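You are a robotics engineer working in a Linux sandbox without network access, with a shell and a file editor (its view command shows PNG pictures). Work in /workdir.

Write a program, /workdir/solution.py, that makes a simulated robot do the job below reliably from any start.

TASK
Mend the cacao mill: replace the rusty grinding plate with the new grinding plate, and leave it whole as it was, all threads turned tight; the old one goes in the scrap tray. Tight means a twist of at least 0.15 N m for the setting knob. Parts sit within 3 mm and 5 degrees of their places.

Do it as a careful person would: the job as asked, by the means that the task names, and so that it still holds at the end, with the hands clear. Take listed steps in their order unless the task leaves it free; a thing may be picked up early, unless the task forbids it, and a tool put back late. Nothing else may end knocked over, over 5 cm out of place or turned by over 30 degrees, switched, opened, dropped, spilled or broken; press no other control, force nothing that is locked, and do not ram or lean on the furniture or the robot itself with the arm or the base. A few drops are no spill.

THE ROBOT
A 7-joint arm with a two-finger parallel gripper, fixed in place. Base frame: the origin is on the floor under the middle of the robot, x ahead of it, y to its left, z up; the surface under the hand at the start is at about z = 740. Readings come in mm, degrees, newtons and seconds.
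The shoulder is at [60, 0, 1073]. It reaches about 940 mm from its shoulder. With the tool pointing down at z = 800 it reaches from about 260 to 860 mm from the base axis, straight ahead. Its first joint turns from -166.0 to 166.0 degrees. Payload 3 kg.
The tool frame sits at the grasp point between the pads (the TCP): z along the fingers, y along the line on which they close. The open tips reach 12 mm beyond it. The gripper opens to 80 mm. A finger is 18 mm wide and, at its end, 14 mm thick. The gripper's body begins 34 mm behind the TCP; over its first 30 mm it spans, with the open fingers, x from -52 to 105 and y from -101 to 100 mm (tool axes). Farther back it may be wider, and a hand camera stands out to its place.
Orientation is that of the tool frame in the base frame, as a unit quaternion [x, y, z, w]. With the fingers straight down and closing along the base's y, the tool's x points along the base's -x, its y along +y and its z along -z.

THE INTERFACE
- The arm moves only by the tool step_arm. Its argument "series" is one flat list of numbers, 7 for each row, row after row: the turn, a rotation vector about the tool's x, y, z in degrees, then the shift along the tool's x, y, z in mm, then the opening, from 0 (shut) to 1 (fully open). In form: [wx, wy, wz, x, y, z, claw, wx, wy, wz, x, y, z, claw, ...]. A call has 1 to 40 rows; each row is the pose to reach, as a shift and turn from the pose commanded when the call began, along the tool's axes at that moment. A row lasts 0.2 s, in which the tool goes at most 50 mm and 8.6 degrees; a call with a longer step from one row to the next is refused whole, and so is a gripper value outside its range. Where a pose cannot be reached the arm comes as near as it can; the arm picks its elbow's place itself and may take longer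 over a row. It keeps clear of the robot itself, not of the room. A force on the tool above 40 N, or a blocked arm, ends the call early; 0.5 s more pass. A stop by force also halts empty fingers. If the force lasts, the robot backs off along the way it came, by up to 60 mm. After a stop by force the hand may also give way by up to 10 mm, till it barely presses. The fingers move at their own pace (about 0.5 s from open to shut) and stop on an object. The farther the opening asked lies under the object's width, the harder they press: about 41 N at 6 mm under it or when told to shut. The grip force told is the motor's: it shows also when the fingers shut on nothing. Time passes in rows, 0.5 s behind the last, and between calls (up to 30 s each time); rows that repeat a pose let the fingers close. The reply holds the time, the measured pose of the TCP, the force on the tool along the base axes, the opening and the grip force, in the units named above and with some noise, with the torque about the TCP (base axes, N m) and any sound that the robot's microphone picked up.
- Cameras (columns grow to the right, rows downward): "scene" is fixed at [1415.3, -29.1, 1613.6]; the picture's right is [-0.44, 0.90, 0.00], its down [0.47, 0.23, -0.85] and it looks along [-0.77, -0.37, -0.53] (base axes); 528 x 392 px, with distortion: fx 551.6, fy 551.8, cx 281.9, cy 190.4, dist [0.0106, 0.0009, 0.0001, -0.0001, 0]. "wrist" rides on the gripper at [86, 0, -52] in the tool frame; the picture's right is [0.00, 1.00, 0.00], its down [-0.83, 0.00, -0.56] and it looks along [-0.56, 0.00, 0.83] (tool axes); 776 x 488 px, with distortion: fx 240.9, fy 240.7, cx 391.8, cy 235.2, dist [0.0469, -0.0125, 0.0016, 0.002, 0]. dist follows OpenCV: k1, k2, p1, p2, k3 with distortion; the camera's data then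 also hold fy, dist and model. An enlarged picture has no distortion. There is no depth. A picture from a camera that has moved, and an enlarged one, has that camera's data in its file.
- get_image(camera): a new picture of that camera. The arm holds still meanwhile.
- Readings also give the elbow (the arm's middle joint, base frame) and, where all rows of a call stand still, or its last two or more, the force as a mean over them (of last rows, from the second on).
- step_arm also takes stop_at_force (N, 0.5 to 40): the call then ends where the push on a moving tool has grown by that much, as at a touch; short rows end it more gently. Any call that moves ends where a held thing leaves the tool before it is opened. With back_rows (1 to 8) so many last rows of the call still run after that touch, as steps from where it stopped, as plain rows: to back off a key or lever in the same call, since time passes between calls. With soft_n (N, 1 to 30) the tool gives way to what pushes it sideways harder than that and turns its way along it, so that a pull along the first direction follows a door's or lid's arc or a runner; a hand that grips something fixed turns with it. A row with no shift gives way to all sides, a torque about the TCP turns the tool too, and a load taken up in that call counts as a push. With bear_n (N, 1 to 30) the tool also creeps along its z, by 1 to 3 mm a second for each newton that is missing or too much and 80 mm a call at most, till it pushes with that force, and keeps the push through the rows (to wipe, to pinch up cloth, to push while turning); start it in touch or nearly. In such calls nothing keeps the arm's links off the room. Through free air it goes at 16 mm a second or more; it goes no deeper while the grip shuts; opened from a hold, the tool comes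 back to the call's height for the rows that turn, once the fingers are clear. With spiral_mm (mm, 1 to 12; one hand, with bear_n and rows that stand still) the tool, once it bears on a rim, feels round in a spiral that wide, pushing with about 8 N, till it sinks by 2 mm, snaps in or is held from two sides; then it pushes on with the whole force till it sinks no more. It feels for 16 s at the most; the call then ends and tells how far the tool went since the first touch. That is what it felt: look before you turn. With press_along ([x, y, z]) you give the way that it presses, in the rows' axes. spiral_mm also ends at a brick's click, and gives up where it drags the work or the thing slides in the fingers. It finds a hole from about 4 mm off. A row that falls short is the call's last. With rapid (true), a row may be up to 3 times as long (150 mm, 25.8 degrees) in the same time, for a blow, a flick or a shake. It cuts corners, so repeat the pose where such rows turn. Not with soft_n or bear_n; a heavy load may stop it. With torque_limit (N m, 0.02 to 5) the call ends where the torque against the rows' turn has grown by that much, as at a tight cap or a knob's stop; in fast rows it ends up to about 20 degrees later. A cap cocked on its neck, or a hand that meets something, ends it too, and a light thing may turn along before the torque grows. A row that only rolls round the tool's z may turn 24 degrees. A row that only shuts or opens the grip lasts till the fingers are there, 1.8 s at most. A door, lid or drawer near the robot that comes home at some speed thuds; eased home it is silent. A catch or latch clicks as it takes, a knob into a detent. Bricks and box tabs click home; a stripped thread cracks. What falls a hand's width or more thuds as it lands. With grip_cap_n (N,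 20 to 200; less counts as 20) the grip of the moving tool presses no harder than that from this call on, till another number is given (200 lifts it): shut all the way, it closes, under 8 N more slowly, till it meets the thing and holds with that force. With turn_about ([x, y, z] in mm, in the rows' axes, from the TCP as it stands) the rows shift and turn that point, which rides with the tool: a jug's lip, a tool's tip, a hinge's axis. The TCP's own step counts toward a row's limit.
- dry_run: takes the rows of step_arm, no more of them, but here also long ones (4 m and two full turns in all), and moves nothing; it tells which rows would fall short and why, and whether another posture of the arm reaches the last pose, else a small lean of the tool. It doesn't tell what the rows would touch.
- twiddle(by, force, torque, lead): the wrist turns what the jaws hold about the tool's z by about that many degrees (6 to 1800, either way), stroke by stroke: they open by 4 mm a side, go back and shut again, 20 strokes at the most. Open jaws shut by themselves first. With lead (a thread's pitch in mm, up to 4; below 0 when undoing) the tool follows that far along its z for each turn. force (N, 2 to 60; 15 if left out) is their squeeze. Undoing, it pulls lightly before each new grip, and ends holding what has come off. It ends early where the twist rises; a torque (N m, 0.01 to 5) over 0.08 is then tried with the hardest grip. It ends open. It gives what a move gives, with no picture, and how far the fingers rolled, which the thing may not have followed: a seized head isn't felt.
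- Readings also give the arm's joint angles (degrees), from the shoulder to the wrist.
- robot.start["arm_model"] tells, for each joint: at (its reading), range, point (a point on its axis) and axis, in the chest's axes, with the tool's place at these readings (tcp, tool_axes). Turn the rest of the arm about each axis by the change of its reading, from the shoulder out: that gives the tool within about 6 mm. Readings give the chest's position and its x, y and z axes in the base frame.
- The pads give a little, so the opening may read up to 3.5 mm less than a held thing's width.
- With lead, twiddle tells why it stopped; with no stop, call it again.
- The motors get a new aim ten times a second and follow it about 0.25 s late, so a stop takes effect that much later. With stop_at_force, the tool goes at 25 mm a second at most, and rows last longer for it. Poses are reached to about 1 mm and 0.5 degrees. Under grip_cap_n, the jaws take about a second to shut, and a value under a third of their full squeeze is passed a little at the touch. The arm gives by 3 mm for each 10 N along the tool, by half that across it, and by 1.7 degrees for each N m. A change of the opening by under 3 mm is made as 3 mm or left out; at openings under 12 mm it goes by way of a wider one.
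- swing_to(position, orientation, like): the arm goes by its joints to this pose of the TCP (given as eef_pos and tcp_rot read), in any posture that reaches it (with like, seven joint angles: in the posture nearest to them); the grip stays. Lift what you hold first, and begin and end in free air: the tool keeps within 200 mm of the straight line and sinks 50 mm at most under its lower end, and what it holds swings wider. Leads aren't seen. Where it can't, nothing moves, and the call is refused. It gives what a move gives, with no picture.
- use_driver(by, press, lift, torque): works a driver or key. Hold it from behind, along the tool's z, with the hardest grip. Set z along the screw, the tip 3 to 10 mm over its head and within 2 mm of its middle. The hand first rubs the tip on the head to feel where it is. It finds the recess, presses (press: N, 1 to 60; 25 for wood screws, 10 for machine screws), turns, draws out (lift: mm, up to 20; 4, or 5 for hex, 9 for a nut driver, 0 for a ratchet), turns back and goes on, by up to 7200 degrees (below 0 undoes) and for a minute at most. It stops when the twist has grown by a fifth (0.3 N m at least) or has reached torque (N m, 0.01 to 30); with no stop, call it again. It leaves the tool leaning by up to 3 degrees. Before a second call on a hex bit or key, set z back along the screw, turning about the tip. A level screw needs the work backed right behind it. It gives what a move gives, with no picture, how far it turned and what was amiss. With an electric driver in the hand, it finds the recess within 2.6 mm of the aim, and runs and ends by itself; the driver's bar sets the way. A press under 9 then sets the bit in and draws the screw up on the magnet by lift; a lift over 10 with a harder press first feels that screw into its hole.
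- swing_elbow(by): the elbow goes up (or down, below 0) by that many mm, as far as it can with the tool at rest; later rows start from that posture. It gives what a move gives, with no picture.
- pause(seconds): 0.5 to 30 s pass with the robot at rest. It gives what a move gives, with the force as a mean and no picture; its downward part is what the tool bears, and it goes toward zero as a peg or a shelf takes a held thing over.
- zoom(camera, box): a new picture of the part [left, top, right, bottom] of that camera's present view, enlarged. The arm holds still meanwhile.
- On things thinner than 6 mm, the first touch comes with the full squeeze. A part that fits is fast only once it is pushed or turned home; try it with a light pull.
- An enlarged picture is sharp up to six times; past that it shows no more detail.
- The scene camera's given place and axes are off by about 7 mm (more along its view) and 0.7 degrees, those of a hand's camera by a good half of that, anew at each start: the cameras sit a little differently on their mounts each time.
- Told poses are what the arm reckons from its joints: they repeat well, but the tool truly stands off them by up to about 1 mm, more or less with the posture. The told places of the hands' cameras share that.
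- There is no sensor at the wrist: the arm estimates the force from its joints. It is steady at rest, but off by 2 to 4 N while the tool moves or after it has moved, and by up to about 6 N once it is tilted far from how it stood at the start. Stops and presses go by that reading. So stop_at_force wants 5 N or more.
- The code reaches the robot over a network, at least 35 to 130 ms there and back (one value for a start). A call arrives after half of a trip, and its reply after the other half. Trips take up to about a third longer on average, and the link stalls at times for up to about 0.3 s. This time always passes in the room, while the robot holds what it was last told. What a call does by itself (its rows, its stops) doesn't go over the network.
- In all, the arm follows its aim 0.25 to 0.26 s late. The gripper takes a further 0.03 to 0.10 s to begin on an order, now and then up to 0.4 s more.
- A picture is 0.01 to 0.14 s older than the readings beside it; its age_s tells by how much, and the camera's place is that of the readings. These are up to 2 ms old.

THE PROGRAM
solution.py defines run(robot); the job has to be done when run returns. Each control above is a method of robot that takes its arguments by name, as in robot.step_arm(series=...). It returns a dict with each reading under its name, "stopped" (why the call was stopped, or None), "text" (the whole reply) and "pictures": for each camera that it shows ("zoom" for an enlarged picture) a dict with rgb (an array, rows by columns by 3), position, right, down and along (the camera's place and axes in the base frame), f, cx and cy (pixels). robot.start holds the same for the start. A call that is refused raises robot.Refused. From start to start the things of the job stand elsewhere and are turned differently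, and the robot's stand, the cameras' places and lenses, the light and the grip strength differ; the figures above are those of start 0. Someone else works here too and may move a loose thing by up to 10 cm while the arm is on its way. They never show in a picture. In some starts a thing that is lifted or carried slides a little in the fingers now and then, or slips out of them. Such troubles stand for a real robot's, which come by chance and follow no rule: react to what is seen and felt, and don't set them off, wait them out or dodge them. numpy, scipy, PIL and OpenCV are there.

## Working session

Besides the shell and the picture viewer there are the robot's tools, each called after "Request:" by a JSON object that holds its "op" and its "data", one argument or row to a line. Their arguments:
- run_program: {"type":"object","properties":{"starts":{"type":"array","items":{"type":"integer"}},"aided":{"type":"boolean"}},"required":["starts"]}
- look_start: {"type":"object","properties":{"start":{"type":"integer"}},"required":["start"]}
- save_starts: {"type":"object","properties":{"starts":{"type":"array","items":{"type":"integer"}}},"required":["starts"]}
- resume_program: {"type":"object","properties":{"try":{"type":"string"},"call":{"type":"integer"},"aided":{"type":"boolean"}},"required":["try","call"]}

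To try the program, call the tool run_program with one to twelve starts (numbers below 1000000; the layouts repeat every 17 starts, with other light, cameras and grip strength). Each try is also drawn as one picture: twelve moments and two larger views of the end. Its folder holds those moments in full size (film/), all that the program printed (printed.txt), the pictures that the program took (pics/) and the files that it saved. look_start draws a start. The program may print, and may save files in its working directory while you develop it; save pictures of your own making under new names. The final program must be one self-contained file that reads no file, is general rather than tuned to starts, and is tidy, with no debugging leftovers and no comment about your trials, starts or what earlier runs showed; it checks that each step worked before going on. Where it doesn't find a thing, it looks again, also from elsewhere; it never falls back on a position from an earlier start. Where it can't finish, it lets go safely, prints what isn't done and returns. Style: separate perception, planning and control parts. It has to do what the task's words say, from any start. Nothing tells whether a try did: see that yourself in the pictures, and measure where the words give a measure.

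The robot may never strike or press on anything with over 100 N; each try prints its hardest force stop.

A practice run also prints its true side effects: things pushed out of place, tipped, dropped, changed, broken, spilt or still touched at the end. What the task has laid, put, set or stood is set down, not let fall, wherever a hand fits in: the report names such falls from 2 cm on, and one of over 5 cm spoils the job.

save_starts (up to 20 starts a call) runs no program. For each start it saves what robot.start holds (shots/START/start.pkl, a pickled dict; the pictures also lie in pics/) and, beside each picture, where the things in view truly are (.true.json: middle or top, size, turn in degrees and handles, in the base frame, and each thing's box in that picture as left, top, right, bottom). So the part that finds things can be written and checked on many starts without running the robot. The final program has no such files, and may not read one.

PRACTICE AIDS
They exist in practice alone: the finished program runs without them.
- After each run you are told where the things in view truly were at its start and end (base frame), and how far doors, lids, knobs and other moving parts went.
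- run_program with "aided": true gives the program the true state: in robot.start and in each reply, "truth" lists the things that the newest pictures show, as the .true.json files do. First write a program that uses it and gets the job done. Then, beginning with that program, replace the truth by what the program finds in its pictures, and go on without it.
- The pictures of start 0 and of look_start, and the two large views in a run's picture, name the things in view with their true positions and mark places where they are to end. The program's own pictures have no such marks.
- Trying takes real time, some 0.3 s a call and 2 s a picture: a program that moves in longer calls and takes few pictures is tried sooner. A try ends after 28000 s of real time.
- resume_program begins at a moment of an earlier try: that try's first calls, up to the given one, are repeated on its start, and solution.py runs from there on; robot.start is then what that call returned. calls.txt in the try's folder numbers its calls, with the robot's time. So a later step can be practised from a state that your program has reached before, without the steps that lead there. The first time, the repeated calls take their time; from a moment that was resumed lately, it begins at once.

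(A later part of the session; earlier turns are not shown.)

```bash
    """The pose near `pose` that suits the picture best, with its support."""
    fit = fit_pose(view, thing, pose, spread, others, reach)
    return pose.nudged(fit.unknowns), fit.support


def refit_loosely(view, thing, pose, others):
    """Like refit, for a thing that may be off and tilted any way."""
    return refit(view, thing, pose, (8, 8, 8, 7, 7, 7 if thing.symmetry else 0), others, reach=9)


def best_turn(view, thing, poses, others):
    """Like refit, for a thing that may be turned any way about its axis from any of the poses."""
    spread, findings = (1, 1, 1, 0, 3 if thing is CRANK else 0, 8), []
    for pose, yaw in itertools.product(poses, np.arange(0, thing.symmetry, 10)):
        turned = pose.spun(wrap(yaw, thing.symmetry))
        fit = fit_pose(view, thing, turned, spread, others)
        evidence = (fit.support - 0.3) * math.sqrt(len(fit.peaks))
        findings.append(((turned.nudged(fit.unknowns), fit.support), evidence))
    return best(findings)[0]


def rummage(view, thing, poses, others):
    """Like refit, for a thing that lies near any of many poses and is mostly in sight."""
    middle, back = poses[0] @ thing.middle, view.camera.inverse()
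    sketch = replace(thing, edges=[edge[::2] for edge in thing.edges])
    shifts = grid(np.zeros(3), 12 + 0.4 * np.ptp(thing.bounds[:, 0]), 2.5)
    offsets = view.project(middle + shifts) - view.project(middle)
    scale = view.focal[0] / (back @ middle)[2]
    maps = np.array([view.edges_near(15 * k, 2 * scale) for k in range(12)])
    tries = []
    for pose in poses:
        trace = Trace(view, sketch, back @ pose, (), reach=0)
        ways = np.round(np.degrees(np.arctan2(*trace.normals.T[::-1])) / 15).astype(int) % 12
        x, y = np.clip(trace.base + offsets[:, None], 0, view.size - 1).astype(int).T
        scores = (maps[ways[:, None], y, x] - 0.2).sum(axis=0) / math.sqrt(len(x) + 20)
        tries.append((scores.max(), pose.shifted(shifts[scores.argmax()])))
    tries.sort(key=lambda attempt: -attempt[0])
    likely = [pose for _, pose in tries[:200] if looks_right(view, thing, pose)][:16]
    outline = dots(*thing.edges, count=60)
    return best((pose, support * min(1, 0.25 + view.share_seen(pose @ outline, others)))
                for pose, support in (refit_loosely(view, thing, pose, others) for pose in likely))


def looks_right(view, thing, pose):
    """Whether the colours bear a pose out: rust or steel on a plate, brass under the knob."""
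    if thing in PLATES:
        _, face, _ = thing.marks[0]
        is_rusty = view.hue(pose @ face)[0] > 0.15
        return is_rusty == (thing is OLD_PLATE)
    facing = pose.R[:, 2] @ unit(view.camera.p - pose.p)
    if thing is KNOB and abs(facing) > 0.5:
        end = pose @ dots(ring(9, KNOB.bounds[1, 2] if facing > 0 else 0))
        is_brass = view.hue(end)[1] < BRASS[1] / 2
        return is_brass == (facing < 0)
    return True


def likeness(view, marks, centres, yaw):
    """How well the colours suit the marks, for a level thing at each of the centres."""
    total = np.zeros(len(centres))
    for hue, inside, outside in marks:
        points = np.vstack([inside, outside]) @ turn("z", -yaw)
        tones, shown = view.colours(centres[:, None] + points)
        off = np.linalg.norm(tones[..., -len(hue):] - hue, axis=-1)
        off = np.where(shown, off, np.median(off, axis=1, keepdims=True))
        has = np.sort(off[:, :len(inside)])[:, len(inside) // 4:]
        lacks = np.sort(off[:, len(inside):])[:, :len(outside) * 3 // 4]
        total += (lacks.mean(axis=1) - has.mean(axis=1)) * (shown.mean(axis=1) > 0.5)
    return total


def spot(view, marks, centres, yaws=(0,), count=4, allowed=lambda centres, yaw: True):
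    """The likeliest level poses among the centres and yaws, each with its likeness."""
    centres = centres[view.holds(view.project(centres), -60)]
    if len(centres) == 0:
        return []
    scores = np.array([likeness(view, marks, centres, yaw) * allowed(centres, yaw) for yaw in yaws])
    turns, scores = scores.argmax(axis=0), scores.max(axis=0)
    found = []
    while len(found) < count and scores.max() > 0:
        k = int(scores.argmax())
        found.append((Pose.level(centres[k], yaws[turns[k]]), float(scores[k])))
        scores[np.linalg.norm(centres - centres[k], axis=1) < 25] = 0
    return found


def blob(hue, radius):
    """The marks of a round patch."""
    return [(hue, dots(ring(0.35 * radius, 12, step=1), ring(0.7 * radius, 12, step=1)),
             dots(ring(radius + 16, 12)))]


def spot_mill(view, centres, least=0.45):
    """The rough pose of the whole mill, by its green stand and red knob; or None."""
    lift = KNOB.seat * UP
    marks = STAND.marks + [(hue, has + lift, lacks + lift) for hue, has, lacks in KNOB.marks]
    pose, score = best(spot(view, marks, centres, range(0, 90, 10), count=1))
    return pose if score > least else None


def spot_crank_turn(view, mill):
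    """Roughly how the crank on the mill is turned against the stand."""
    hubs = grid(mill.p + CRANK.seat * UP, 10, 5)
    crank, _ = best(spot(view, CRANK.marks, hubs, range(0, 360, 5)))
    return crank.yaw - mill.yaw if crank else 0.0


def spot_leaflet(view, mill, before=None):
    """The pose of the leaflet that stands facing the mill; or None."""
    def faces_mill(centres, yaw):
        across, ahead, _ = ((mill.p - centres) @ turn("z", yaw)).T
        return (ahead > 100) & (np.abs(across) < 300)

    def fitted(guess):
        pose, support = refit(view, LEAFLET, guess, (30, 30, 1, 2, 0, 10), reach=45)
        return pose, support * view.share_seen(pose @ dots(*LEAFLET.edges, count=100))

    centres = grid(mill.p - BOARD_THICKNESS * UP, 480, 15)
    spotted = spot(view, LEAFLET.marks, centres, range(0, 360, 10), allowed=faces_mill)
    guesses = [guess for guess, _ in spotted]
    if before:
        guesses.append(Pose.level(before.p, before.yaw))
    pose, support = best(map(fitted, guesses))
    return pose if support > 0.35 else None


def colour_cast(view, mill):
    """The camera's tint, from the wood round the mill."""
    return view.hue(mill @ dots(square(95, 0), count=60)) + view.cast - WOOD


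def board_edges(views, mill):
    """The edges of the patch of bare wood that the mill stands on."""
    ticks = np.arange(-600, 601, 4)
    points = mill @ np.dstack([*np.meshgrid(ticks, ticks), np.zeros((len(ticks),) * 2)])
    wood = np.any([view.shows_wood(points, 0.07)[0] for view in views], axis=0).astype(np.uint8)
    wood = cv2.morphologyEx(wood, cv2.MORPH_OPEN, np.ones((7, 7), np.uint8))
    _, patches = cv2.connectedComponents(wood)
    beside = patches[(patches > 0) & (np.linalg.norm(points - mill.p, axis=-1) < 150)]
    if len(beside) == 0:
        raise Trouble("the work board is not in sight")
    return ConvexHull(points[patches == np.bincount(beside).argmax()][:, :2]).equations


def fit_mount(views, mill, others):
    """The hand camera's true mount, the stand's pose and their support, from views all round."""
    rows, shifts = [], []
    for view in views:
        pose, support = refit(view, STAND, mill, (14, 14, 14, 0, 0, 3), others, reach=20)
        rows.append(support ** 2 * np.c_[-view.camera.R, np.eye(3)[:, :2]])
        shifts.append(support ** 2 * (pose.p - mill.p))
    rough = np.linalg.lstsq(np.vstack(rows), np.concatenate(shifts), rcond=None)[0]
    mill = mill.shifted([*rough[3:], 0])

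    def stand(x):
        return mill.nudged([*x[6:9], 0, 0, x[9]])

    def sighting(view):
        return view, STAND, others, lambda x: view.camera.nudged(x[:6]).inverse() @ stand(x)

    fit = Fit([sighting(view) for view in views], spread=[5, 5, 5, 0.6, 0.6, 0.6, 10, 10, 1, 3],
              first=[*rough[:3]] + [0] * 7)
    return Pose().nudged(fit.unknowns[:6]), stand(fit.unknowns), fit.support


def hand_solids(tool, opening):
    """The fingers and the gripper's body, as far as they block the hand camera's sight."""
    solids = [Box((-30, -101, -100), (22, 101, -33), tool)]
    for side in (-1, 1):
        finger = tool @ Pose((0, side * opening / 2, 0), np.diag([1, side, 1]))
        solids += [Box((-10, -1, -12), (11, 16, 13), finger),
                   Box((-12, 5, -22), (12, 28, 0), finger),
                   Box((-12, 14, -40), (14, 45, -15), finger)]
    return solids


class Eyes:
    """Takes pictures and finds things in them."""

    FAIRLY_SURE, SURE, VERY_SURE = 0.35, 0.45, 0.55     # supports

    def __init__(self, robot, arm, bench):
        self.robot, self.arm, self.bench = robot, arm, bench
        self.lens = View(robot.start["pictures"]["wrist"])
        self.told = arm.pose.inverse() @ self.lens.camera   # the hand's camera in the tool frame
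        self.mount, self.cast = Pose(), (0, 0)

    def view(self, picture, with_load=True):
        arm = self.arm
        near = hand_solids(arm.pose, arm.opening)
        if arm.held and with_load:
            near += arm.held.placed(arm.pose @ arm.hold)
        return View(picture, self.mount, near, self.cast)

    def scene(self):
        return View(self.robot.get_image(camera="scene")["pictures"]["scene"])

    def wide(self):
        return self.view(self.robot.get_image(camera="wrist")["pictures"]["wrist"])

    def close(self, thing, pose, slack, any_turn=False):
        """An enlarged picture of the thing at the pose, with `slack` mm to spare round it."""
        low, high = thing.bounds + [[-slack], [slack]]
        if any_turn:
            low, high = np.r_[-high[0], -high[0], low[2]], np.r_[high[0], high[0], high[2]]
        corners = Box(low, high, pose).corners()
        camera, size = self.arm.pose @ self.told @ self.mount, self.lens.size
        pixels = np.clip(self.lens.pixels(camera.inverse() @ corners), 0, size)
        half = size / 2 * np.clip((np.ptp(pixels, axis=0) / size).max() * 0.9, 1 / 6, 0.98)
        middle = np.clip((pixels.min(axis=0) + pixels.max(axis=0)) / 2, half, size - half)
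        box = [int(side) for side in (*(middle - half), *(middle + half))]
        picture = self.robot.zoom(camera="wrist", box=box)["pictures"]["zoom"]
        return self.view(picture, with_load=thing is not self.arm.held)

    def measure(self, thing, guesses, slack, any_turn=False, least=SURE):
        """The thing's pose, if it is within about `slack` mm of one of the guesses; else None."""
        view = self.close(thing, guesses[0], slack, any_turn)
        others = self.bench.obstacles(ignore=(RUNNER if thing is HOPPER else thing,))
        findings = []
        for guess in guesses:
            rock = 5 if guess.tilt > UPRIGHT else 0
            rise = 4 if rock or len(guesses) > 1 else 1
            spread = (slack, slack, 0 if thing is STAND else rise,
                      rock, 4 if thing is CRANK else rock, 7 if thing.symmetry else 0)
            findings.append(refit(view, thing, guess, spread, others, reach=1.6 * slack))
        pose, support = best(findings)
        if any_turn and thing in (*PLATES, RUNNER, CRANK):
            threaded = guesses if len(guesses) > 1 and self.bench.on_spindle(guesses[0]) else []
            pose, support = best_turn(view, thing, [pose, *threaded], others)
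        if thing in (TRAY, STAND):
            least = self.FAIRLY_SURE
        return pose if support > least and looks_right(view, thing, pose) else None

    def measure_fallen(self, part, guess, any_way=False):
        """The pose of a fallen part that lies about as guessed, or any way round there; or None."""
        bench, view = self.bench, self.close(part, guess, 30 if any_way else 10, any_way)
        others = bench.obstacles(ignore=(part,))
        if any_way:
            pose, support = best(rummage(view, shape, bench.tumbles(shape, guess.p), others)
                                 for shape in ((RUNNER, TOPPLED) if part is RUNNER else (part,)))
        else:
            shape = TOPPLED if bench.is_toppled(part) else part
            pose, support = refit_loosely(view, shape, guess, others)
        least = self.VERY_SURE if any_way else self.SURE
        if support < least or not looks_right(view, part, pose):
            return None

        # The knob's outline tells its distance poorly, but it has to lie on something.
        sight = unit(pose.p - view.camera.p)
        slide = (bench.floor(pose @ part.middle) - part.bottom(pose)) / min(sight[2], -0.1)
        return pose.shifted(slide * sight) if part is KNOB and abs(slide) < 9 else pose

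    def note(self, thing, pose):
        """Notes the thing's pose, if one was found.  Tells whether it was."""
        if pose:
            self.bench.note(thing, pose)
        return pose is not None

    def confirm(self, thing, slack=6, any_turn=False):
        """Measures a thing where it is believed to be.  Tells whether it is there."""
        guess = self.bench.where[thing]
        if thing in self.bench.fallen:
            return self.note(thing, self.measure_fallen(thing, guess))
        return self.note(thing, self.measure(thing, [guess], slack, any_turn))

    def search(self, thing, near, radius):
        """Looks for a thing on the spindle and round `near`.  Tells whether it is found."""
        bench, view = self.bench, self.wide()
        shows_turn, fallen = thing in (STAND, TRAY, CRANK), thing in bench.fallen
        step = max(5, radius / 70, thing.bounds[1, 1] / 8)
        centres = grid(np.r_[near[:2], bench.level], radius, step)
        centres = centres[bench.margins(centres).min(axis=1) > -120]
        others = bench.obstacles(ignore=bench.mill if thing is STAND else (thing,))

        def likely(marks, yaws=(0,)):
            return [guess for guess, _ in spot(view, marks, centres, yaws, count=12)
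                    if not view.hides(guess.p[None] + 15 * UP, others)[0]]

        guesses = likely(thing.marks, range(0, int(thing.symmetry), 10) if shows_turn else (0,))[:4]
        before = bench.where.get(thing, Pose())
        if thing.seat and apart(before.p, bench.where[STAND].p) < 60:
            guesses.insert(0, Pose.level(bench.where[STAND].p, before.yaw))
        elif thing in (STAND, TRAY) and thing in bench.where:
            guesses.insert(0, before)
        for guess in guesses:
            turned = wrap(guess.yaw - before.yaw, thing.symmetry) if shows_turn else 0
            rests = bench.rests(thing, Pose.level(guess.p, before.yaw + turned))
            least = self.VERY_SURE if fallen and not bench.on_spindle(guess) else self.SURE
            pose = self.measure(thing, rests, 12, any_turn=True, least=least)
            if pose and view.holds(view.project(pose @ thing.middle), 20):
                return self.note(thing, pose)
        return fallen and any(self.note(thing, self.measure_fallen(thing, guess, any_way=True))
                              for patch in thing.blobs for guess in likely(blob(*patch))[:2])

    def hopper(self, about):
        """The hopper's pose, straight or cocked on the runner's collar; or None."""
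        return self.measure(HOPPER, [about] + [about @ cocked for cocked in COCKED], 4)

    def held_part(self):
        """How the held part sits in the fingers now, or None if that can't be made out."""
        part, hold = self.arm.held, self.arm.hold
        view = self.close(part, self.arm.pose @ hold, 8)
        back, others = (self.told @ self.mount).inverse(), self.bench.obstacles()

        def slid(x):
            return Pose().nudged((*x[:3], 0, x[3], 0)) @ hold.spun(x[4])

        def fitted(pitch):
            spread = (6, 1.5, 6, pitch, 3 if part in PLATES else 0)
            return Fit([(view, part, others, lambda x: back @ slid(x))], spread, reach=12)

        straight, pitched = fitted(0), fitted(14)
        fit = pitched if pitched.support > straight.support + 0.04 else straight
        centred = fit.unknowns * (1, 0, 1, 1, 1)    # the fingers keep it in their middle
        return slid(centred) if fit.support > self.SURE else None

    def is_bare(self, part, pose):
        """Whether the board is free where the part is to stand."""
        bench, view = self.bench, self.wide()
        points = np.vstack([grid(pose @ (x, y, 0), radius + 15, 5)
                            for x, y, radius in part.footprint])
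        wood, shown = view.shows_wood(points[None], 0.15)
        shown &= ~view.hides(points, bench.obstacles()) & (bench.margins(points).min(axis=-1) > 6)
        return (shown & ~wood).sum() <= 0.1 * shown.sum()


E
cat > dev/src/30_planning.py <<'E'
# =================================================================================================
# Planning
# =================================================================================================

def excess(values, scale):
    """A cost that grows with the square of what lies above zero."""
    return (np.maximum(0, values) / scale) ** 2


class Kinematics:
    """The arm's joints, from the robot's own model, and balls that cover its links."""

    HAND_LENGTH = 260.0

    def __init__(self, start):
        model = start["arm_model"]
        origin, axes = np.array(start["chest position"]), np.array(start["chest axes"])
        self.at = np.array(model["at"], float)
        self.low, self.high = np.array(model["range"], float).T
        self.points = origin + np.array(model["point"]) @ axes
        self.axes = unit(np.array(model["axis"]) @ axes)
        self.tool = Pose.of_tool(start)
        self.shoulder = self.points[0]

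        elbow, wrist, flange = self.points[3], self.points[5], self.points[6]
        hinge, forearm, pitch, spin = self.axes[3:]
        balls = [(3, elbow + side * hinge, 62) for side in (-40, 40)]
        balls += [(4, wrist - back * forearm, 58) for back in (200, 260, 320)]
        balls += [(4, wrist - back * forearm + side * pitch, 45)
                  for back in (0, 60, 120) for side in (-60, 0, 60)]
        balls += [(5, wrist, 55)] + [(5, flange - back * spin, 56) for back in (50, 100, 130)]
        self.ball_links, self.ball_centres, self.ball_radii = map(np.array, zip(*balls))

    def motions(self, joints):
        """How each link has moved from the model's posture, for rows of joint angles."""
        R, p = np.tile(np.eye(3), (len(joints), 1, 1)), np.zeros((len(joints), 3))
        links = []
        for point, axis, change in zip(self.points, self.axes, np.radians(joints - self.at).T):
            step = Rotation.from_rotvec(change[:, None] * axis).as_matrix()
            p = p + np.einsum("nij,nj->ni", R, point - step @ point)
            R = R @ step
            links.append((R, p))
        return links

    def balls(self, joints):
        links = self.motions(joints)
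        return np.stack([links[k][0] @ centre + links[k][1]
                         for k, centre in zip(self.ball_links, self.ball_centres)], axis=1)

    def bearing(self, point):
        return azimuth(point - self.shoulder)

    def middle_yaw(self, point):
        """The tool's yaw at a point, with the last joint in the middle of its travel."""
        return self.bearing(point) - (self.low[6] + self.high[6]) / 2

    def wound_yaw(self, pose):
        """The tool's yaw, counted within the travel of the last joint."""
        middle = self.middle_yaw(pose.p)
        return middle + wrap(pose.hand_angles[0] - middle)

    def solve(self, poses):
        """Elbow-up joint angles for the poses, and whether each one is reached.

        The hand begins upright and leans by degrees, which keeps the wrist from flipping.
        """
        wrists = np.array([pose @ (0, 0, -self.HAND_LENGTH) for pose in poses])
        angles = np.array([pose.hand_angles for pose in poses])
        joints = np.tile([0.0, 25, 0, 100, 0, 55, 0], (len(poses), 1))
        joints[:, 0] = [self.bearing(pose.p) for pose in poses]
        joints[:, 6] = joints[:, 0] - [self.wound_yaw(pose) for pose in poses]
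        relaxing = np.array([0, 0, 0.3, 0, 0.08, 0, 0])
        for share in np.clip(np.linspace(-0.2, 2.0, 26), 0, 1):
            axes = turn("ZYX", angles * [1, -share, share]) @ turn("y", 180)
            goal = wrists + self.HAND_LENGTH * axes[:, :, 2]
            error, jacobian = self.linearise(joints, goal, axes)
            across = jacobian.transpose(0, 2, 1)
            inverse = across @ np.linalg.inv(jacobian @ across + 1e-3 * np.eye(6))
            drift = -relaxing * np.radians(joints)
            error_left = error - np.einsum("nij,nj->ni", jacobian, drift)
            step = drift + np.einsum("nij,nj->ni", inverse, error_left)
            step /= np.maximum(1, np.abs(step).max(axis=1, keepdims=True) / 0.4)
            joints = np.clip(joints + np.degrees(step), self.low, self.high)
        return joints, np.linalg.norm(error, axis=1) < 0.012

    def linearise(self, joints, goal, axes):
        """The tool's error, with 300 mm counting as a radian, and how the joints change it."""
        links = self.motions(joints)
        R, p = links[-1]
        tcp = R @ self.tool.p + p
        twist = Rotation.from_matrix(axes @ (R @ self.tool.R).transpose(0, 2, 1)).as_rotvec()
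        jacobian = np.zeros((len(joints), 6, 7))
        for k, (R, p) in enumerate(links):
            axis = R @ self.axes[k]
            jacobian[:, :3, k] = np.cross(axis, tcp - (R @ self.points[k] + p)) / 300
            jacobian[:, 3:, k] = axis
        return np.hstack([(goal - tcp) / 300, twist]), jacobian

    def strain(self, joints):
        """A cost for postures near a joint's end, a stretched elbow or a straight wrist."""
        room = np.minimum(joints - self.low, self.high - joints).min(axis=1)
        elbow, wrist = joints[:, 3], np.hypot(joints[:, 5], 0.25 * joints[:, 4])
        cost = excess(35 - room, 15) + excess(65 - elbow, 20) + excess(28 - wrist, 10)
        cost += (joints[:, 2] / 50) ** 2 + (joints[:, 4] / 120) ** 2
        return np.where((room < 8) | (elbow < 31), np.inf, cost)


# Balls (x, y, z, radius in the tool frame) that cover the gripper's body and its camera.
BODY_BALLS = np.array(
    [(0, y, z, r) for y in range(-84, 85, 21) for z, r in ((-54, 21), (-78, 25), (-102, 30))]
    + [(-43, y, z, 12) for y in (-14, 0, 14) for z in (-54, -74)]
    + [(92, 0, -66, 21), (58, 0, -83, 12)], float)


def hand_balls(opening=FULL_OPENING):
    fingers = [(0, side * (opening / 2 + out), z, radius)
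               for side in (-1, 1) for out, z, radius in ((5, 2, 12), (14, -20, 14))]
    return np.vstack([BODY_BALLS, fingers])


def body_bottom(hand):
    """The height of the lowest point of the gripper's body and camera."""
    return ((hand @ BODY_BALLS[:, :3])[:, 2] - BODY_BALLS[:, 3]).min()


def clearance(centres, radii, obstacles):
    """The least gap between balls (rows of them, one row for a pose) and the obstacles."""
    gap = np.full(centres.shape[:-1], 1e3)
    for obstacle in obstacles:
        gap = np.minimum(gap, obstacle.distance(centres) - radii)
    return gap.min(axis=-1)


def hand_gaps(poses, balls, obstacles):
    return clearance(np.array([pose @ balls[:, :3] for pose in poses]), balls[:, 3], obstacles)


def cheapest(options, costs, purpose):
    if not np.isfinite(costs).any():
        raise NoWay(f"no clear way to {purpose}")
    return options[int(np.argmin(costs))]


class Planner:
    """Chooses grips, viewpoints, parking places and routes that are in reach and clear."""

    HAND_GAP, ARM_GAP, ROUTE_GAP = 3.0, 20.0, 22.0
    LEANS = (-45, 30)       # how far the hand may lean when it sets a part down

    def __init__(self, kinematics, bench):
        self.kinematics, self.bench = kinematics, bench

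    # --- Costs ---

    def arm_gaps(self, joints):
        obstacles = [*self.bench.obstacles(), self.bench.table]
        return clearance(self.kinematics.balls(joints), self.kinematics.ball_radii, obstacles)

    def costs(self, options, opening=FULL_OPENING, ignore=(), least_gap=HAND_GAP):
        """The cost of each option, a list of tool poses that all have to be taken."""
        poses = [pose for option in options for pose in option]
        joints, reached = self.kinematics.solve(poses)
        hand = hand_gaps(poses, hand_balls(opening), self.bench.obstacles(ignore))
        arm = self.arm_gaps(joints)
        cost = self.kinematics.strain(joints) + 20 / np.clip(hand, 1, 40) + excess(45 - arm, 12)
        cost[~reached | (hand < least_gap) | (arm < self.ARM_GAP)] = np.inf
        ends = np.cumsum([len(option) for option in options])
        return np.array([part.max() for part in np.split(cost, ends[:-1])])

    def effort(self, poses, others):
        """A small cost for turning the hand between each pose and its counterpart, or one pose."""
        yaw = self.kinematics.wound_yaw
        others = itertools.repeat(others) if isinstance(others, Pose) else others
        return np.array([abs(yaw(a) - yaw(b)) / 180 for a, b in zip(poses, others)])

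    def handling(self, part, places, hands, opening=None, least_gap=HAND_GAP):
        """The cost of each hand pose that takes up, or lets go of, the part at its place."""
        bench = self.bench
        ignore = [RUNNER if part is HOPPER else part]
        if bench.on_spindle(places[0]):
            ignore += bench.mill
        options = [[hand, hand.raised(bench.headroom(part, place))]
                   for place, hand in zip(places, hands)]
        return self.costs(options, opening or part.opening, ignore, least_gap)

    # --- Where to look from ---

    def viewpoints(self, point, distance, count, now, used=(), leans=(-40, -20, 0, 15),
                   facing=None, loaded=False):
        """Tool poses that show a point clear of the fingers and their load, from unused sides."""
        if loaded:
            sights = [(-14, 30), (-14, -30)]
        else:
            sights = [(-18, 0), (-4, 0)] if distance < 400 else [(-18, 0)]
        poses = []
        for yaw, lean, sight in itertools.product(ANY_YAW, leans, sights):
            R = Pose.hand((0, 0, 0), yaw, lean).R
            poses.append(Pose(point - R @ (CAMERA_AT + distance * turn("yx", sight) @ UP), R))
        costs = self.costs([[pose] for pose in poses]) + 0.3 * self.effort(poses, now)
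        gaps = hand_gaps(poses, hand_balls(), self.bench.obstacles())
        costs[gaps < (100 if loaded else 30)] = np.inf
        if facing is not None:
            costs += [abs(wrap(pose.hand_angles[0] - facing)) / 30 for pose in poses]
        chosen = []
        for _ in range(count):
            repeats = [sum(3 * math.exp(-(pose.angle_to(other) / 70) ** 2)
                           for other in (*used, *chosen)) for pose in poses]
            chosen.append(cheapest(poses, costs + repeats, "look"))
        return sorted(chosen, key=self.kinematics.wound_yaw)

    # --- How to take hold ---

    def grip(self, part, now, seats=()):
        """The best grip on an upright part, which also suits one of the seats; or None."""
        at = self.bench.where[part]
        if at.tilt > UPRIGHT or part in self.bench.fallen:
            return None
        hands = []
        for yaw, lean in itertools.product(part.grip_yaws, part.leans):
            rise = 0.1 * abs(lean) if part is RUNNER else 0     # keeps the tips off its shoulder
            hands.append(Pose.hand(at @ (0, 0, part.grip_height + rise), at.yaw + yaw, lean))
        costs = self.handling(part, [at] * len(hands), hands) + 0.3 * self.effort(hands, now)
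        costs += [abs(hand.hand_angles[1] - part.leans[0]) / 15 for hand in hands]
        if part is CRANK:
            costs[1] += 1       # rather with its arm on the camera's side
        later = []
        for seat in seats:
            fitting = [seat @ at.inverse() @ hand for hand in hands]
            later.append(self.handling(part, [seat] * len(hands), fitting)
                         + self.effort(hands, fitting))
        if later:
            costs += np.min(later, axis=0)

        # A plate that lies awkwardly is better laid down afresh first.
        limit = 12 if part is NEW_PLATE and not self.bench.on_spindle(at) else np.inf
        return hands[int(costs.argmin())] if costs.min() < limit else None

    def any_grip(self, part, at):
        """A grip that serves to lay a fallen, tilted or awkwardly placed part down afresh."""
        height = part.grip_height - 2 if part in PLATES else part.grip_height
        places = [((0, 0, height), part.grip_yaws, 0)]
        places += [(handle, ANY_YAW, 2) for handle in part.handles]
        floor, hands, costs = part.bottom(at), [], []
        for (point, yaws, cost), lean in itertools.product(places, range(-180, 180, 5)):
            for hand in (at @ Pose.hand(point, yaw, lean) for yaw in yaws):
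                yaw, slant, roll = hand.hand_angles
                if abs(slant) >= 62 or abs(roll) >= 15:
                    continue
                for short in (0, 6):
                    grip = Pose.hand(hand @ (0, 0, -short), yaw, slant)
                    tips = grip @ [(-9, 0, 12), (9, 0, 12)]
                    grip = grip.raised(max(0, floor + 1.5 - tips[:, 2].min()))
                    if body_bottom(grip) > floor + 5:
                        hands.append(grip)
                        costs.append(cost + short + math.hypot(1, lean / 10) + abs(roll) / 3)
        if hands:
            costs += self.handling(part, [at] * len(hands), hands, part.opening - 10, least_gap=0)
        return cheapest(hands, costs, f"take the {part.name}")

    def righting(self, at):
        """The grip on the toppled hopper, and the angle by which to swing it up."""
        lying = Pose(at.p, turn("ZY", (azimuth(at.R[:, 2]), at.tilt)))
        options = [(lying @ Pose.hand((0, 0, 48), yaw, lean * way), at.tilt - left)
                   for yaw, way in ((0, 1), (180, -1)) for lean in range(30, 101, 10)
                   for left in (0, 10, 20, 30)]
        paths = [self.swing(at, grip, angle, 4) for grip, angle in options]
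        costs = self.costs([[path[0].raised(Bench.HOVER), *path] for path in paths],
                           ignore=(RUNNER,))
        costs += [excess(at.tilt - angle, 12) for _, angle in options]
        costs[[min(map(body_bottom, path)) < TOPPLED.bottom(at) + 8 for path in paths]] = np.inf
        return cheapest(options, costs, "stand the runner up")

    @staticmethod
    def swing(at, grip, angle, count):
        """Hand poses that swing the toppled hopper up, about the rim of the runner's foot."""
        toward = azimuth(at.R[:, 2])
        foot = at.p + turn("ZY", (toward, at.tilt)) @ (28, 0, -3)
        return [Pose(foot + 10 * share * UP, tipped(toward, -angle * share)) @ grip.shifted(-foot)
                for share in np.linspace(0, 1, count)]

    # --- Where to set down ---

    def attitude(self, part, hold):
        """The most upright pose that the hand can give the held part on a level top at z = 0."""
        lean = math.degrees(math.atan2(-hold.R[0, 2], -hold.R[2, 2]))
        pose = Pose(R=hold.R.T @ turn("y", lean - np.clip(lean, *self.LEANS)) @ hold.R)
        return pose.raised(-part.bottom(pose))

    def parking(self, part, now, hold, taken=()):
        """A free place on the board for the held part, out of the way of the work."""
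        at, attitude = now @ hold, self.attitude(part, hold)
        yaw = now.hand_angles[0] - (attitude @ hold.inverse()).hand_angles[0]
        lying = attitude.tilt > 25      # it may then fall on its side again, and need another grip
        widest = 180 if lying else 90 if part in (CRANK, *PLATES) or at.tilt > UPRIGHT else 0
        centres = grid(self.bench.where[STAND].p, 440, 40 if lying else 20)
        options = []
        for spin in range(-widest, widest + 1, 45):
            costs = self.crowding(part, centres, yaw + spin, taken)
            costs += np.linalg.norm((centres - at.p)[:, :2], axis=1) / 150 + abs(spin) / 180
            options += [(cost, Pose.level(centre, yaw + spin) @ attitude)
                        for cost, centre in zip(costs, centres) if np.isfinite(cost)]
        if not options:
            raise Trouble(f"no free place for the {part.name}")
        costs, places = zip(*sorted(options, key=lambda option: option[0])[:400])
        hands = [place @ hold.inverse() for place in places]
        costs = costs + self.handling(part, places, hands)
        if lying:
            lean = max(self.LEANS) if hands[0].hand_angles[1] < 0 else min(self.LEANS)
            again = [Pose.hand(hand.p, hand.hand_angles[0], lean) for hand in hands]
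            costs += np.minimum(self.handling(part, places, again), 30)
        return cheapest(places, costs, f"set the {part.name} down")

    def crowding(self, part, centres, yaw, taken):
        """The cost of standing the part at each of the centres, by what is round it."""
        bench, footprint = self.bench, np.array(part.footprint)
        feet, radii = centres[:, None] + (footprint * (1, 1, 0)) @ turn("z", -yaw), footprint[:, 2]
        kept_free = [Drum(55, 0, 20, pose=pose) for pose in (*taken, bench.where[TRAY])]
        gap = clearance(feet + 5 * UP, radii, bench.obstacles() + kept_free)
        edge = (bench.margins(feet).min(axis=-1) - radii).min(axis=1)
        reach = np.linalg.norm((centres - self.kinematics.shoulder)[:, :2], axis=1)
        costs = excess(70 - gap, 25) + excess(50 - edge, 20)

        # The leaning hand that carries a plate needs room.
        room = 200 if part is RUNNER else 150
        for thing in (TRAY, NEW_PLATE) if part in (KNOB, CRANK) else (TRAY, NEW_PLATE, STAND):
            if thing in bench.where:
                costs += excess(room - np.linalg.norm(centres - bench.where[thing].p, axis=1), 40)
        return np.where((edge > 15) & (gap > 20) & (reach > 330) & (reach < 830), costs, np.inf)

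    def tray_place(self, part, now, hold, opening):
        """The best place in the tray for the held part; or None."""
        tray = self.bench.where[TRAY]
        places = [Pose.level(tray @ (x, y, TRAY_FLOOR), yaw) for yaw in range(0, 360, 10)
                  for x in (-16, 0, 16) for y in (-16, 0, 16)]
        hands = [place @ hold.inverse() for place in places]
        costs = self.handling(part, places, hands, opening) + self.effort(hands, now)
        costs += [apart(place.p, tray.p) / 20 for place in places]
        return places[int(costs.argmin())] if np.isfinite(costs).any() else None

    def seat(self, part, now, hold):
        """The seat that the held part can best be brought to; or None."""
        seats = self.bench.seats(part)
        hands = [seat @ hold.inverse() for seat in seats]
        costs = self.handling(part, seats, hands) + self.effort(hands, now)
        return seats[int(costs.argmin())] if np.isfinite(costs).any() else None

    # --- How to get there.  A waypoint is (x, y, z, yaw, lean, roll). ---

    def route(self, start, start_yaw, goal, balls):
        """Tool poses along the shortest clear way, one for a row."""
        first = np.r_[start.p, start_yaw, start.hand_angles[1:]]
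        last = np.r_[goal.p, self.kinematics.wound_yaw(goal), goal.hand_angles[1:]]
        obstacles = [*self.bench.obstacles(), self.bench.table]
        end_gaps = np.minimum(hand_gaps([start, goal], balls, obstacles) - 2, 10)
        least_bend = min(50, self.kinematics.solve([start, goal])[0][:, 3].min() - 3)

        @functools.cache
        def is_clear(a, b):
            steps = np.linspace(a, b, 2 + int(self.rows(np.subtract(b, a)) * 2))
            poses = [Pose.hand(step[:3], *step[3:]) for step in steps]
            wanted = self.ROUTE_GAP
            for end, gap in zip((first, last), end_gaps):
                away = np.hypot(*(steps - end)[:, :2].T) + np.abs(steps - end)[:, 3:].sum(axis=1)
                wanted = np.minimum(wanted, gap + 0.15 * away)
            if (hand_gaps(poses, balls, obstacles) < wanted).any():
                return False
            joints, reached = self.kinematics.solve(poses[::-2])
            smooth = np.abs(np.diff(joints, axis=0)).max(initial=0) < 30
            return (smooth and reached.all() and joints[:, 3].min() > least_bend
                    and self.arm_gaps(joints).min() > self.ARM_GAP)

        for way in self.ways(first, last):
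            legs = [(a, b) for a, b in zip(way, way[1:]) if (a != b).any()]
            if all(is_clear(tuple(a), tuple(b)) for a, b in legs):
                return [pose for a, b in legs for pose in self.leg(a, b)]
        raise NoWay("no clear route")

    def ways(self, first, last):
        """Lists of waypoints that go up, across (perhaps round a corner) and down; short first."""
        up, middle = np.r_[UP, 0, 0, 0], (first + last) / 2
        outward = np.r_[heading(self.kinematics.bearing(middle[:3])), 0, 0, 0]
        corners = [[]] + [[middle * [1, 1, 1, 1, lean, 1] + rise * up + out * outward]
                          for rise in (0, 60, 120, 200, 300) for out in (0, -70, -150, 70)
                          for lean in (1, 0)]
        lifts = (0, 20, 45, 80, 120, 170, 230)
        ways = [np.array([first, first + rise * up, *corner, last + fall * up, last])
                for corner in corners for rise in lifts for fall in lifts]
        return sorted(ways, key=lambda way: sum(map(self.rows, np.diff(way, axis=0))) + 4 * len(way))

    @staticmethod
    def rows(change):
        """How many rows the change between two waypoints takes at travelling speed."""
        return max(np.linalg.norm(change[:3]) / 28, np.abs(change[3:]).sum() / 7.5)

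    def leg(self, first, last):
        """Poses from one waypoint to the next, easing in and out."""
        middles = np.arange(math.ceil(self.rows(last - first)) + 2) + 0.5
        steps = np.minimum(np.minimum(middles, middles[::-1]), 2)
        shares = np.cumsum(steps) / steps.sum()
        return [Pose.hand(at[:3], *at[3:]) for at in first + shares[:, None] * (last - first)]


E
cat > dev/src/40_control.py <<'E'
# =================================================================================================
# Control
# =================================================================================================

class Arm:
    """Moves the tool and works the fingers, and keeps the newest readings."""

    TOUCH, BEARING = 5.0, 8.0       # forces

    def __init__(self, robot):
        self.robot = robot
        self.held = self.hold = None    # the part in the fingers, and its pose in the tool frame
        self.read(robot.start)
        self.aim, self.aim_opening = self.pose, FULL_OPENING    # what is commanded

    def read(self, reply):
        self.pose = Pose.of_tool(reply)
        self.joints = np.array(reply["joint angles"], float)
        self.force = np.array(reply.get("mean force") or reply["ft_force"], float)
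        self.opening = reply["opening"]
        self.stopped = reply["stopped"]
        if self.held and self.opening < 0.6 * self.held.width:
            part, self.held, self.aim = self.held, None, self.pose
            raise Slipped(part, self.pose @ self.hold)

    def follow(self, poses, **options):
        """Runs through the poses, one for a row.  Tells whether the last one was reached."""
        while poses:
            rows = self.rows(poses[:40])
            self.read(self.robot.step_arm(series=np.ravel(rows).tolist(), **options))
            self.aim, poses = poses[len(rows) - 1], poses[len(rows):]
            if self.stopped or self.aim.distance_to(self.pose) > 8:
                self.aim = self.pose
                return False
            # Rows count from the commanded pose, which is not told: in free air, the measured
            # one keeps the reckoning of it from drifting.
            if np.linalg.norm(self.force) < 7 and not options:
                self.aim = self.aim.toward(self.pose, 0.3)
        return True

    def rows(self, poses):
        """The rows for as many of the poses as one call can take."""
        back, claw, rows = self.aim.inverse(), np.clip(self.aim_opening / FULL_OPENING, 0, 1), []
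        for pose in poses:
            change = back @ pose
            twist = Rotation.from_matrix(change.R).as_rotvec(degrees=True)
            if rows and np.linalg.norm(twist) > 120:
                break
            rows.append([*twist, *change.p, claw])
        return rows

    def line(self, goal, step=12.0, **options):
        """A straight move, `step` mm for a row."""
        count = math.ceil(max(1, self.aim.distance_to(goal) / step, self.aim.angle_to(goal) / 5))
        poses = [self.aim.toward(goal, (k + 1) / count) for k in range(count)]
        return self.follow(poses + [goal], **options)

    def rise(self, by, step=12.0):
        self.line(self.aim.raised(by), step)

    def settle(self, goal):
        """Trims the aim till the measured pose is at the goal."""
        for _ in range(5):
            self.line(goal)
            if goal.distance_to(self.pose) < 0.45 and goal.angle_to(self.pose) < 0.3:
                break

    def feel(self, goal, step=2.0):
        """Moves toward the goal till something is in the way.  Tells whether it got there."""
        for _ in range(8):
            before = self.pose
            if self.line(goal, step, stop_at_force=self.TOUCH):
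                return True
            if before.distance_to(self.pose) < 1.0:     # else the force reading may have wandered
                break
        return False

    def height_over(self, pose):
        return self.pose.p[2] - pose.p[2]

    def spiral(self, width):
        """Presses straight down and feels round for a hole."""
        down = (self.aim.R.T @ -UP).tolist()
        self.follow([self.aim] * 10, bear_n=self.BEARING, spiral_mm=width, press_along=down)
        self.aim = self.pose

    def roll(self, by):
        """Turns the upright hand about its own axis, anticlockwise as seen from above."""
        count = math.ceil(abs(by) / 20) + 1
        poses = [self.aim.spun(-by * (k + 1) / count) for k in range(count)]
        self.follow(poses + poses[-1:])

    def jaws(self, opening):
        """Sets the fingers that wide, which lets go of what they held."""
        self.held, self.aim_opening = None, opening
        self.follow([self.aim] * 4)

    def shut(self):
        self.jaws(0.0)

    def twiddle(self, **options):
        """Turns what is between the fingers, stroke by stroke.  Tells why it ended early."""
        reply = self.robot.twiddle(**options)
        self.read(reply)
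        self.aim = self.pose
        self.aim_opening = 0.0 if reply["finger_force"] > 5 else self.opening
        return self.stopped or ""


E
cat > dev/src/50_task.py <<'E'
# =================================================================================================
# The job
# =================================================================================================

class Job:
    """Takes the mill apart and puts it together again, checking each step."""

    TRIES = 8
    KNOB_TWIST = 0.3        # twice what counts as tight
    KNOB_SQUEEZE = 30.0
    TRAY_OPENING = 66.0     # frees a plate, yet fits between the tray's walls
    DRAG = 1.6              # how far the tightening knob takes the crank round with it

    def __init__(self, robot):
        self.robot, self.bench, self.arm = robot, Bench(), Arm(robot)
        self.kinematics = Kinematics(robot.start)
        self.planner = Planner(self.kinematics, self.bench)
        self.eyes = Eyes(robot, self.arm, self.bench)
        self.lost = None    # a part that has to be looked for before anything else
        self.swings = itertools.cycle((None, 0, 45, -90, 135, -180))
        self.steps = [
            ("find the mill, the tray and the new plate", self.survey),
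            ("unscrew the setting knob", lambda: self.take_off(KNOB)),
            ("take off the crank", lambda: self.take_off(CRANK)),
            ("take off the runner and hopper", lambda: self.take_off(RUNNER)),
            ("put the rusty plate in the scrap tray", self.scrap),
            ("fit the new plate", lambda: self.put_on(NEW_PLATE)),
            ("fit the runner and hopper", self.fit_runner),
            ("fit the crank", lambda: self.put_on(CRANK)),
            ("screw the setting knob tight", self.screw_on),
            ("see that the rusty plate is still in the tray", self.review),
        ]

    def mend(self):
        while self.steps:
            name, step = self.steps[0]
            self.persist(step)
            print("Done:", name)
            del self.steps[0]

    def persist(self, step):
        """Takes a step up again, from what is then seen, after a slip or another setback."""
        for _ in range(self.TRIES):
            try:
                self.recover()
                return step()
            except (Trouble, self.robot.Refused) as trouble:
                print("Setback:", trouble)
                if isinstance(trouble, Slipped):
                    self.lose(trouble.part, trouble.pose)
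                elif not self.arm.held:
                    self.lost = self.lost or next(iter(self.bench.fallen), None)
                self.back_off()
        raise Trouble("too many setbacks")

    def lose(self, part, pose):
        """Notes that a part has left the fingers at a pose, and has to be looked for."""
        self.bench.note(part, self.bench.rests(part, Pose.level(pose.p, pose.yaw))[0])
        self.bench.fallen.add(part)
        self.lost = part

    def recover(self):
        """Looks for the part that has been lost from sight, if there is one."""
        if self.lost:
            self.find(self.lost)
            self.lost = None

    def give_up(self):
        """Sets down what is held, on a free spot or else right below, and takes the hand clear."""
        for action in (self.park, self.let_go):
            with contextlib.suppress(Exception):
                if self.arm.held:
                    action()
        with contextlib.suppress(Exception):
            self.back_off()

    # --- The steps ---

    def survey(self):
        bench, eyes = self.bench, self.eyes
        eyes.mount = Pose()
        self.sight_mill()
        self.close_in()
        views = self.calibrate()
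        self.overlook()
        views.append(eyes.wide())
        self.note_mill(views[-1], bench.where[STAND])
        bench.board = board_edges(views, bench.where[STAND])
        self.note_crank()
        self.find(TRAY)
        self.find(NEW_PLATE)

    def take_off(self, part):
        self.fetch(part)
        self.park()

    def scrap(self):
        """Lays the rusty plate in the tray, which is looked at again from right above it."""
        arm, bench = self.arm, self.bench
        if bench.lies_in_tray(OLD_PLATE):
            return
        self.fetch(OLD_PLATE)
        for _ in range(4):
            tray = bench.where[TRAY]
            place = self.planner.tray_place(OLD_PLATE, arm.pose, arm.hold, self.TRAY_OPENING)
            if place is None:
                self.park()
                raise Trouble("the tray is out of reach with this grip")
            self.carry(place)
            self.keep_track(TRAY, slack=12)
            if tray.is_near(bench.where[TRAY], 8, 8):
                self.set_down(place.shifted(bench.where[TRAY].p - tray.p), self.TRAY_OPENING)
                break
        if not bench.lies_in_tray(OLD_PLATE):
            raise Trouble("the rusty plate does not lie in the tray")

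    def put_on(self, part):
        bench = self.bench
        if not bench.is_seated(part):
            self.fetch(part, bench.seats(part))
            self.release(part, self.insert(part))
        if not bench.is_seated(part):
            raise Trouble(f"the {part.name} does not sit in its place")

    def fit_runner(self):
        """Puts the runner on, and sees to it that the hopper sits straight on it."""
        arm, bench = self.arm, self.bench
        for attempt in range(self.TRIES):
            if arm.held:
                self.put_on(RUNNER)
            elif RUNNER in bench.fallen or bench.where[RUNNER].tilt > UPRIGHT:
                self.take_off(RUNNER)
            hopper, runner = self.sight_hopper(), bench.where[RUNNER]
            leeway = 2.5 if attempt or bench.on_spindle(runner) else 1.5
            if hopper.tilt < 4 and apart(hopper.p, runner.p) < leeway:
                if bench.is_seated(RUNNER):
                    return
                self.put_on(RUNNER)
            elif bench.on_spindle(runner):
                self.take_off(RUNNER)
            else:
                self.straighten(hopper)
        raise Trouble("the hopper sits askew")

    def screw_on(self):
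        arm, bench = self.arm, self.bench
        self.fetch(KNOB, bench.seats(KNOB))
        at = self.insert(KNOB)
        arm.jaws(KNOB.opening)
        bench.note(KNOB, at)
        tight = self.turn_knob(1, until="torque asked", torque=self.KNOB_TWIST)
        self.release(KNOB, bench.where[KNOB])
        if not (tight and bench.is_seated(KNOB)):
            raise Trouble("the setting knob did not screw home")

    def review(self):
        """Sees that the rusty plate has not been moved out of the tray, and ends clear of all."""
        if not self.arm.held:
            self.overlook()
            self.keep_track(TRAY, slack=12)
            self.keep_track(OLD_PLATE)
        self.scrap()
        self.overlook()

    # --- Looking ---

    def sight_mill(self):
        """Finds the mill roughly: with the fixed camera, or else with the hand looking about."""
        level = self.bench.level
        centres = grid(level * UP, 1000, 12)
        for swing in itertools.islice(self.swings, 6):
            if swing:
                ahead = np.clip(self.kinematics.bearing(self.arm.pose.p) + swing, -140, 140)
                self.travel(Pose.hand(520 * heading(ahead) + (level + 430) * UP, ahead, -20))
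            view = self.eyes.scene() if swing is None else self.eyes.wide()
            mill = spot_mill(view, centres)
            if mill:
                return self.note_mill(view, mill)
        raise Trouble("the mill is not in sight")

    def close_in(self):
        """Looks at the mill from side after side, till it and the leaflet are made out."""
        bench, eyes = self.bench, self.eyes
        used, seen = [], False
        while len(used) < 5 and not (seen and LEAFLET in bench.where):
            used.append(self.overlook(used))
            view = eyes.wide()
            mill = spot_mill(view, grid(bench.where[STAND].p, 200, 6), least=0.25)
            if mill:
                self.note_mill(view, mill)
                eyes.cast = view.cast
                seen = eyes.confirm(STAND, slack=12)
        if not seen:
            raise Trouble("the mill is not where it seemed to be")

    def note_mill(self, view, mill):
        """Notes the mill with all its parts, and the leaflet beside it, as a picture shows them."""
        bench = self.bench
        view.cast = colour_cast(view, mill)
        bench.note(STAND, mill)
        bench.crank_turn = spot_crank_turn(view, mill)
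        bench.where.pop(RUNNER, None)
        for part in (OLD_PLATE, RUNNER, CRANK, KNOB):
            bench.note(part, bench.seats(part)[0])
        self.eyes.note(LEAFLET, spot_leaflet(view, mill, bench.where.get(LEAFLET)))

    def note_crank(self):
        """Measures how the crank stands, so that it can be left the same way."""
        bench = self.bench
        self.find(CRANK)
        bench.crank_turn = bench.where[CRANK].yaw - bench.where[STAND].yaw
        if abs(wrap(bench.crank_turn, 90)) < 3:     # square with the stand, as far as can be seen
            bench.crank_turn -= wrap(bench.crank_turn, 90)
        bench.note(RUNNER, bench.seats(RUNNER)[0])
        bench.crank_turn += self.DRAG

    def overlook(self, used=()):
        """Goes to where the whole board is in sight, and gives that pose."""
        leaflet = self.bench.where.get(LEAFLET)
        [pose] = self.planner.viewpoints(
            self.bench.where[STAND].p, 430, 1, self.arm.pose, used, leans=(-20, -10, 0),
            facing=leaflet.yaw - 90 if leaflet else None)
        self.travel(pose)
        return pose

    def calibrate(self):
        """Finds how the hand's camera truly sits.  Gives the wide views taken on the way."""
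        bench, eyes = self.bench, self.eyes
        stand, close, wide = bench.where[STAND], [], []
        for pose in self.planner.viewpoints(stand.p, 270, 4, self.arm.pose):
            self.travel(pose)
            wide.append(eyes.wide())
            close.append(eyes.close(STAND, stand, 10))
        mount, stand, support = fit_mount(close, stand, bench.obstacles(ignore=(STAND,)))
        if support < 0.5:
            raise Trouble("the views of the mill's stand don't agree")
        eyes.mount, bench.level = mount, stand.p[2]
        bench.note(STAND, stand)
        for view in wide:
            view.camera = view.camera @ mount
        return wide

    def keep_track(self, thing, **options):
        if not self.eyes.confirm(thing, **options):
            self.find(thing)

    def sight_hopper(self):
        """The hopper's pose, from a close look at it and the runner."""
        arm, bench, used = self.arm, self.bench, []
        for attempt in range(3):
            if attempt or apart(arm.pose.p, bench.where[RUNNER].p) > 30:
                rim = bench.where[RUNNER] @ (0, 0, HOPPER.grip_height)
                used += self.planner.viewpoints(rim, 170, 1, arm.pose, used)
                self.travel(used[-1])
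            self.keep_track(RUNNER)
            hopper = self.eyes.hopper(bench.where[RUNNER])
            if hopper:
                return hopper
        raise Trouble("the hopper is not on the runner")

    def find(self, thing):
        """Looks for a thing where it was last, then all over the board: from here and elsewhere."""
        arm, bench = self.arm, self.bench
        everywhere = (bench.where[STAND].p, 560)
        looks = [(*everywhere, None)]       # centre, radius, and the distance to look from
        if thing in bench.where:
            last_place = np.r_[bench.where[thing].p[:2], bench.level]
            near = (last_place, 230 if thing in bench.fallen else 170)
            looks = [(*near, None), (*near, 260), (*near, 260)]
        used, loaded = [arm.pose], arm.held is not None
        for centre, radius, distance in looks + [(*everywhere, 430)] * 4:
            if distance:
                distance += 50 if loaded else 0
                with contextlib.suppress(NoWay):
                    used += self.planner.viewpoints(centre, distance, 1, arm.pose, used,
                                                    loaded=loaded)
                    self.travel(used[-1])
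            if self.eyes.search(thing, centre, radius):
                return
        raise Trouble(f"the {thing.name} is not to be found")

    # --- Moving about ---

    @property
    def hand_yaw(self):
        """The hand's yaw, counted along the last joint's travel."""
        about = self.kinematics.bearing(self.arm.pose.p) - self.arm.joints[6]
        return about + wrap(self.arm.aim.hand_angles[0] - about)

    def travel(self, goal):
        arm = self.arm
        balls = hand_balls(max(arm.opening, arm.aim_opening))
        if arm.held:
            load = np.array(arm.held.balls, float)
            balls = np.vstack([balls, np.c_[arm.hold @ load[:, :3], load[:, 3]]])
        if not arm.follow(self.planner.route(arm.aim, self.hand_yaw, goal, balls) + [goal]):
            raise Trouble(f"the arm did not get through ({arm.stopped or 'it fell short'})")

    def carry(self, place):
        """Brings the held part over a place."""
        hand = place @ self.arm.hold.inverse()
        self.travel(hand.raised(self.bench.headroom(self.arm.held, place)))

    def back_off(self):
        """Takes the hand straight up, clear of the spindle and of what lies on the board."""
        arm, bench = self.arm, self.bench
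        if not arm.held:
            arm.jaws(max(arm.opening, self.TRAY_OPENING))
        lowest = (arm.pose @ arm.hold).p[2] if arm.held else arm.pose.p[2] - 15
        near_mill = STAND in bench.where and apart(arm.pose.p, bench.where[STAND].p) < 70
        clear = bench.level + (SPINDLE_TOP + 25 if near_mill else 60)
        try:
            arm.rise(max(clear - lowest, 0), step=8)
        except Slipped as slip:
            self.lose(slip.part, slip.pose)
            self.back_off()

    # --- Taking parts up ---

    def fetch(self, part, seats=()):
        """Gets a part into the fingers; with `seats`, in a grip that lets it go onto one."""
        arm, bench = self.arm, self.bench
        for _ in range(10):
            if arm.held:
                return
            if bench.is_toppled(part):
                self.stand_up()
                continue
            at = bench.where[part]
            at_mill = seats or bench.on_spindle(at)
            grip = self.planner.grip(part, arm.pose, seats) if at_mill else None
            if grip:
                if self.approach(part, grip, part.opening):
                    self.lift(part)
            elif self.approach(part, self.planner.any_grip(part, at), part.opening - 10):
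                self.lift(part)
                if seats:
                    self.park()
        raise Trouble(f"the {part.name} could not be taken")

    def approach(self, part, grip, opening):
        """Brings the open fingers round a part.  Tells whether it was where it was thought to be."""
        arm, bench = self.arm, self.bench
        above = grip.raised(bench.headroom(part, bench.where[part]))
        arm.aim_opening = opening
        self.travel(above)
        grip = self.correct_grip(part, grip, above, any_turn=True)
        if grip is None:
            return False
        arm.line(grip.raised(25))
        if not arm.feel(grip, 3) and arm.height_over(grip) > 3:
            raise Trouble(f"something keeps the fingers from the {part.name}")
        arm.settle(grip)
        if part not in bench.fallen:
            grip = self.correct_grip(part, grip, above)
            if grip is None:
                return False
            arm.settle(grip)
        return True

    def correct_grip(self, part, grip, above, any_turn=False):
        """The grip, shifted to where the part is seen now; None if it has to be planned anew."""
        bench, before = self.bench, self.bench.where[part]
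        if not self.eyes.confirm(part, any_turn=any_turn):
            self.arm.line(above)
            if bench.on_spindle(before):
                self.keep_track(STAND)
            self.find(part)
            return None
        motion = bench.where[part] @ before.inverse()
        if grip.distance_to(motion @ grip) > 5 or before.angle_to(bench.where[part]) > 8:
            self.arm.line(above)
            return None
        yaw, lean, _ = grip.hand_angles
        return Pose.hand(motion @ grip.p, yaw + motion.yaw, lean)

    def lift(self, part):
        """Shuts the fingers on a part, unscrews it if need be, and raises it clear."""
        arm, bench = self.arm, self.bench
        at = bench.where[part]
        hold = arm.aim.inverse() @ at
        if part is KNOB and bench.on_spindle(at):
            if not self.turn_knob(-1, until="come off"):
                raise Trouble("the setting knob does not come off")
            at = arm.pose @ hold
        arm.shut()
        if not 0.7 * part.width < arm.opening < part.width + 4.5:
            self.lost = part
            raise Trouble(f"the fingers did not get hold of the {part.name}")
        arm.held, arm.hold = part, hold
        bench.take(part)
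        arm.rise(bench.headroom(part, at), step=7)
        self.check_hold()

    def check_hold(self):
        """Looks how the part sits in the fingers.  Tells whether that could be seen."""
        hold = self.eyes.held_part()
        self.arm.hold = hold or self.arm.hold
        return hold is not None

    def turn_knob(self, way, until, **options):
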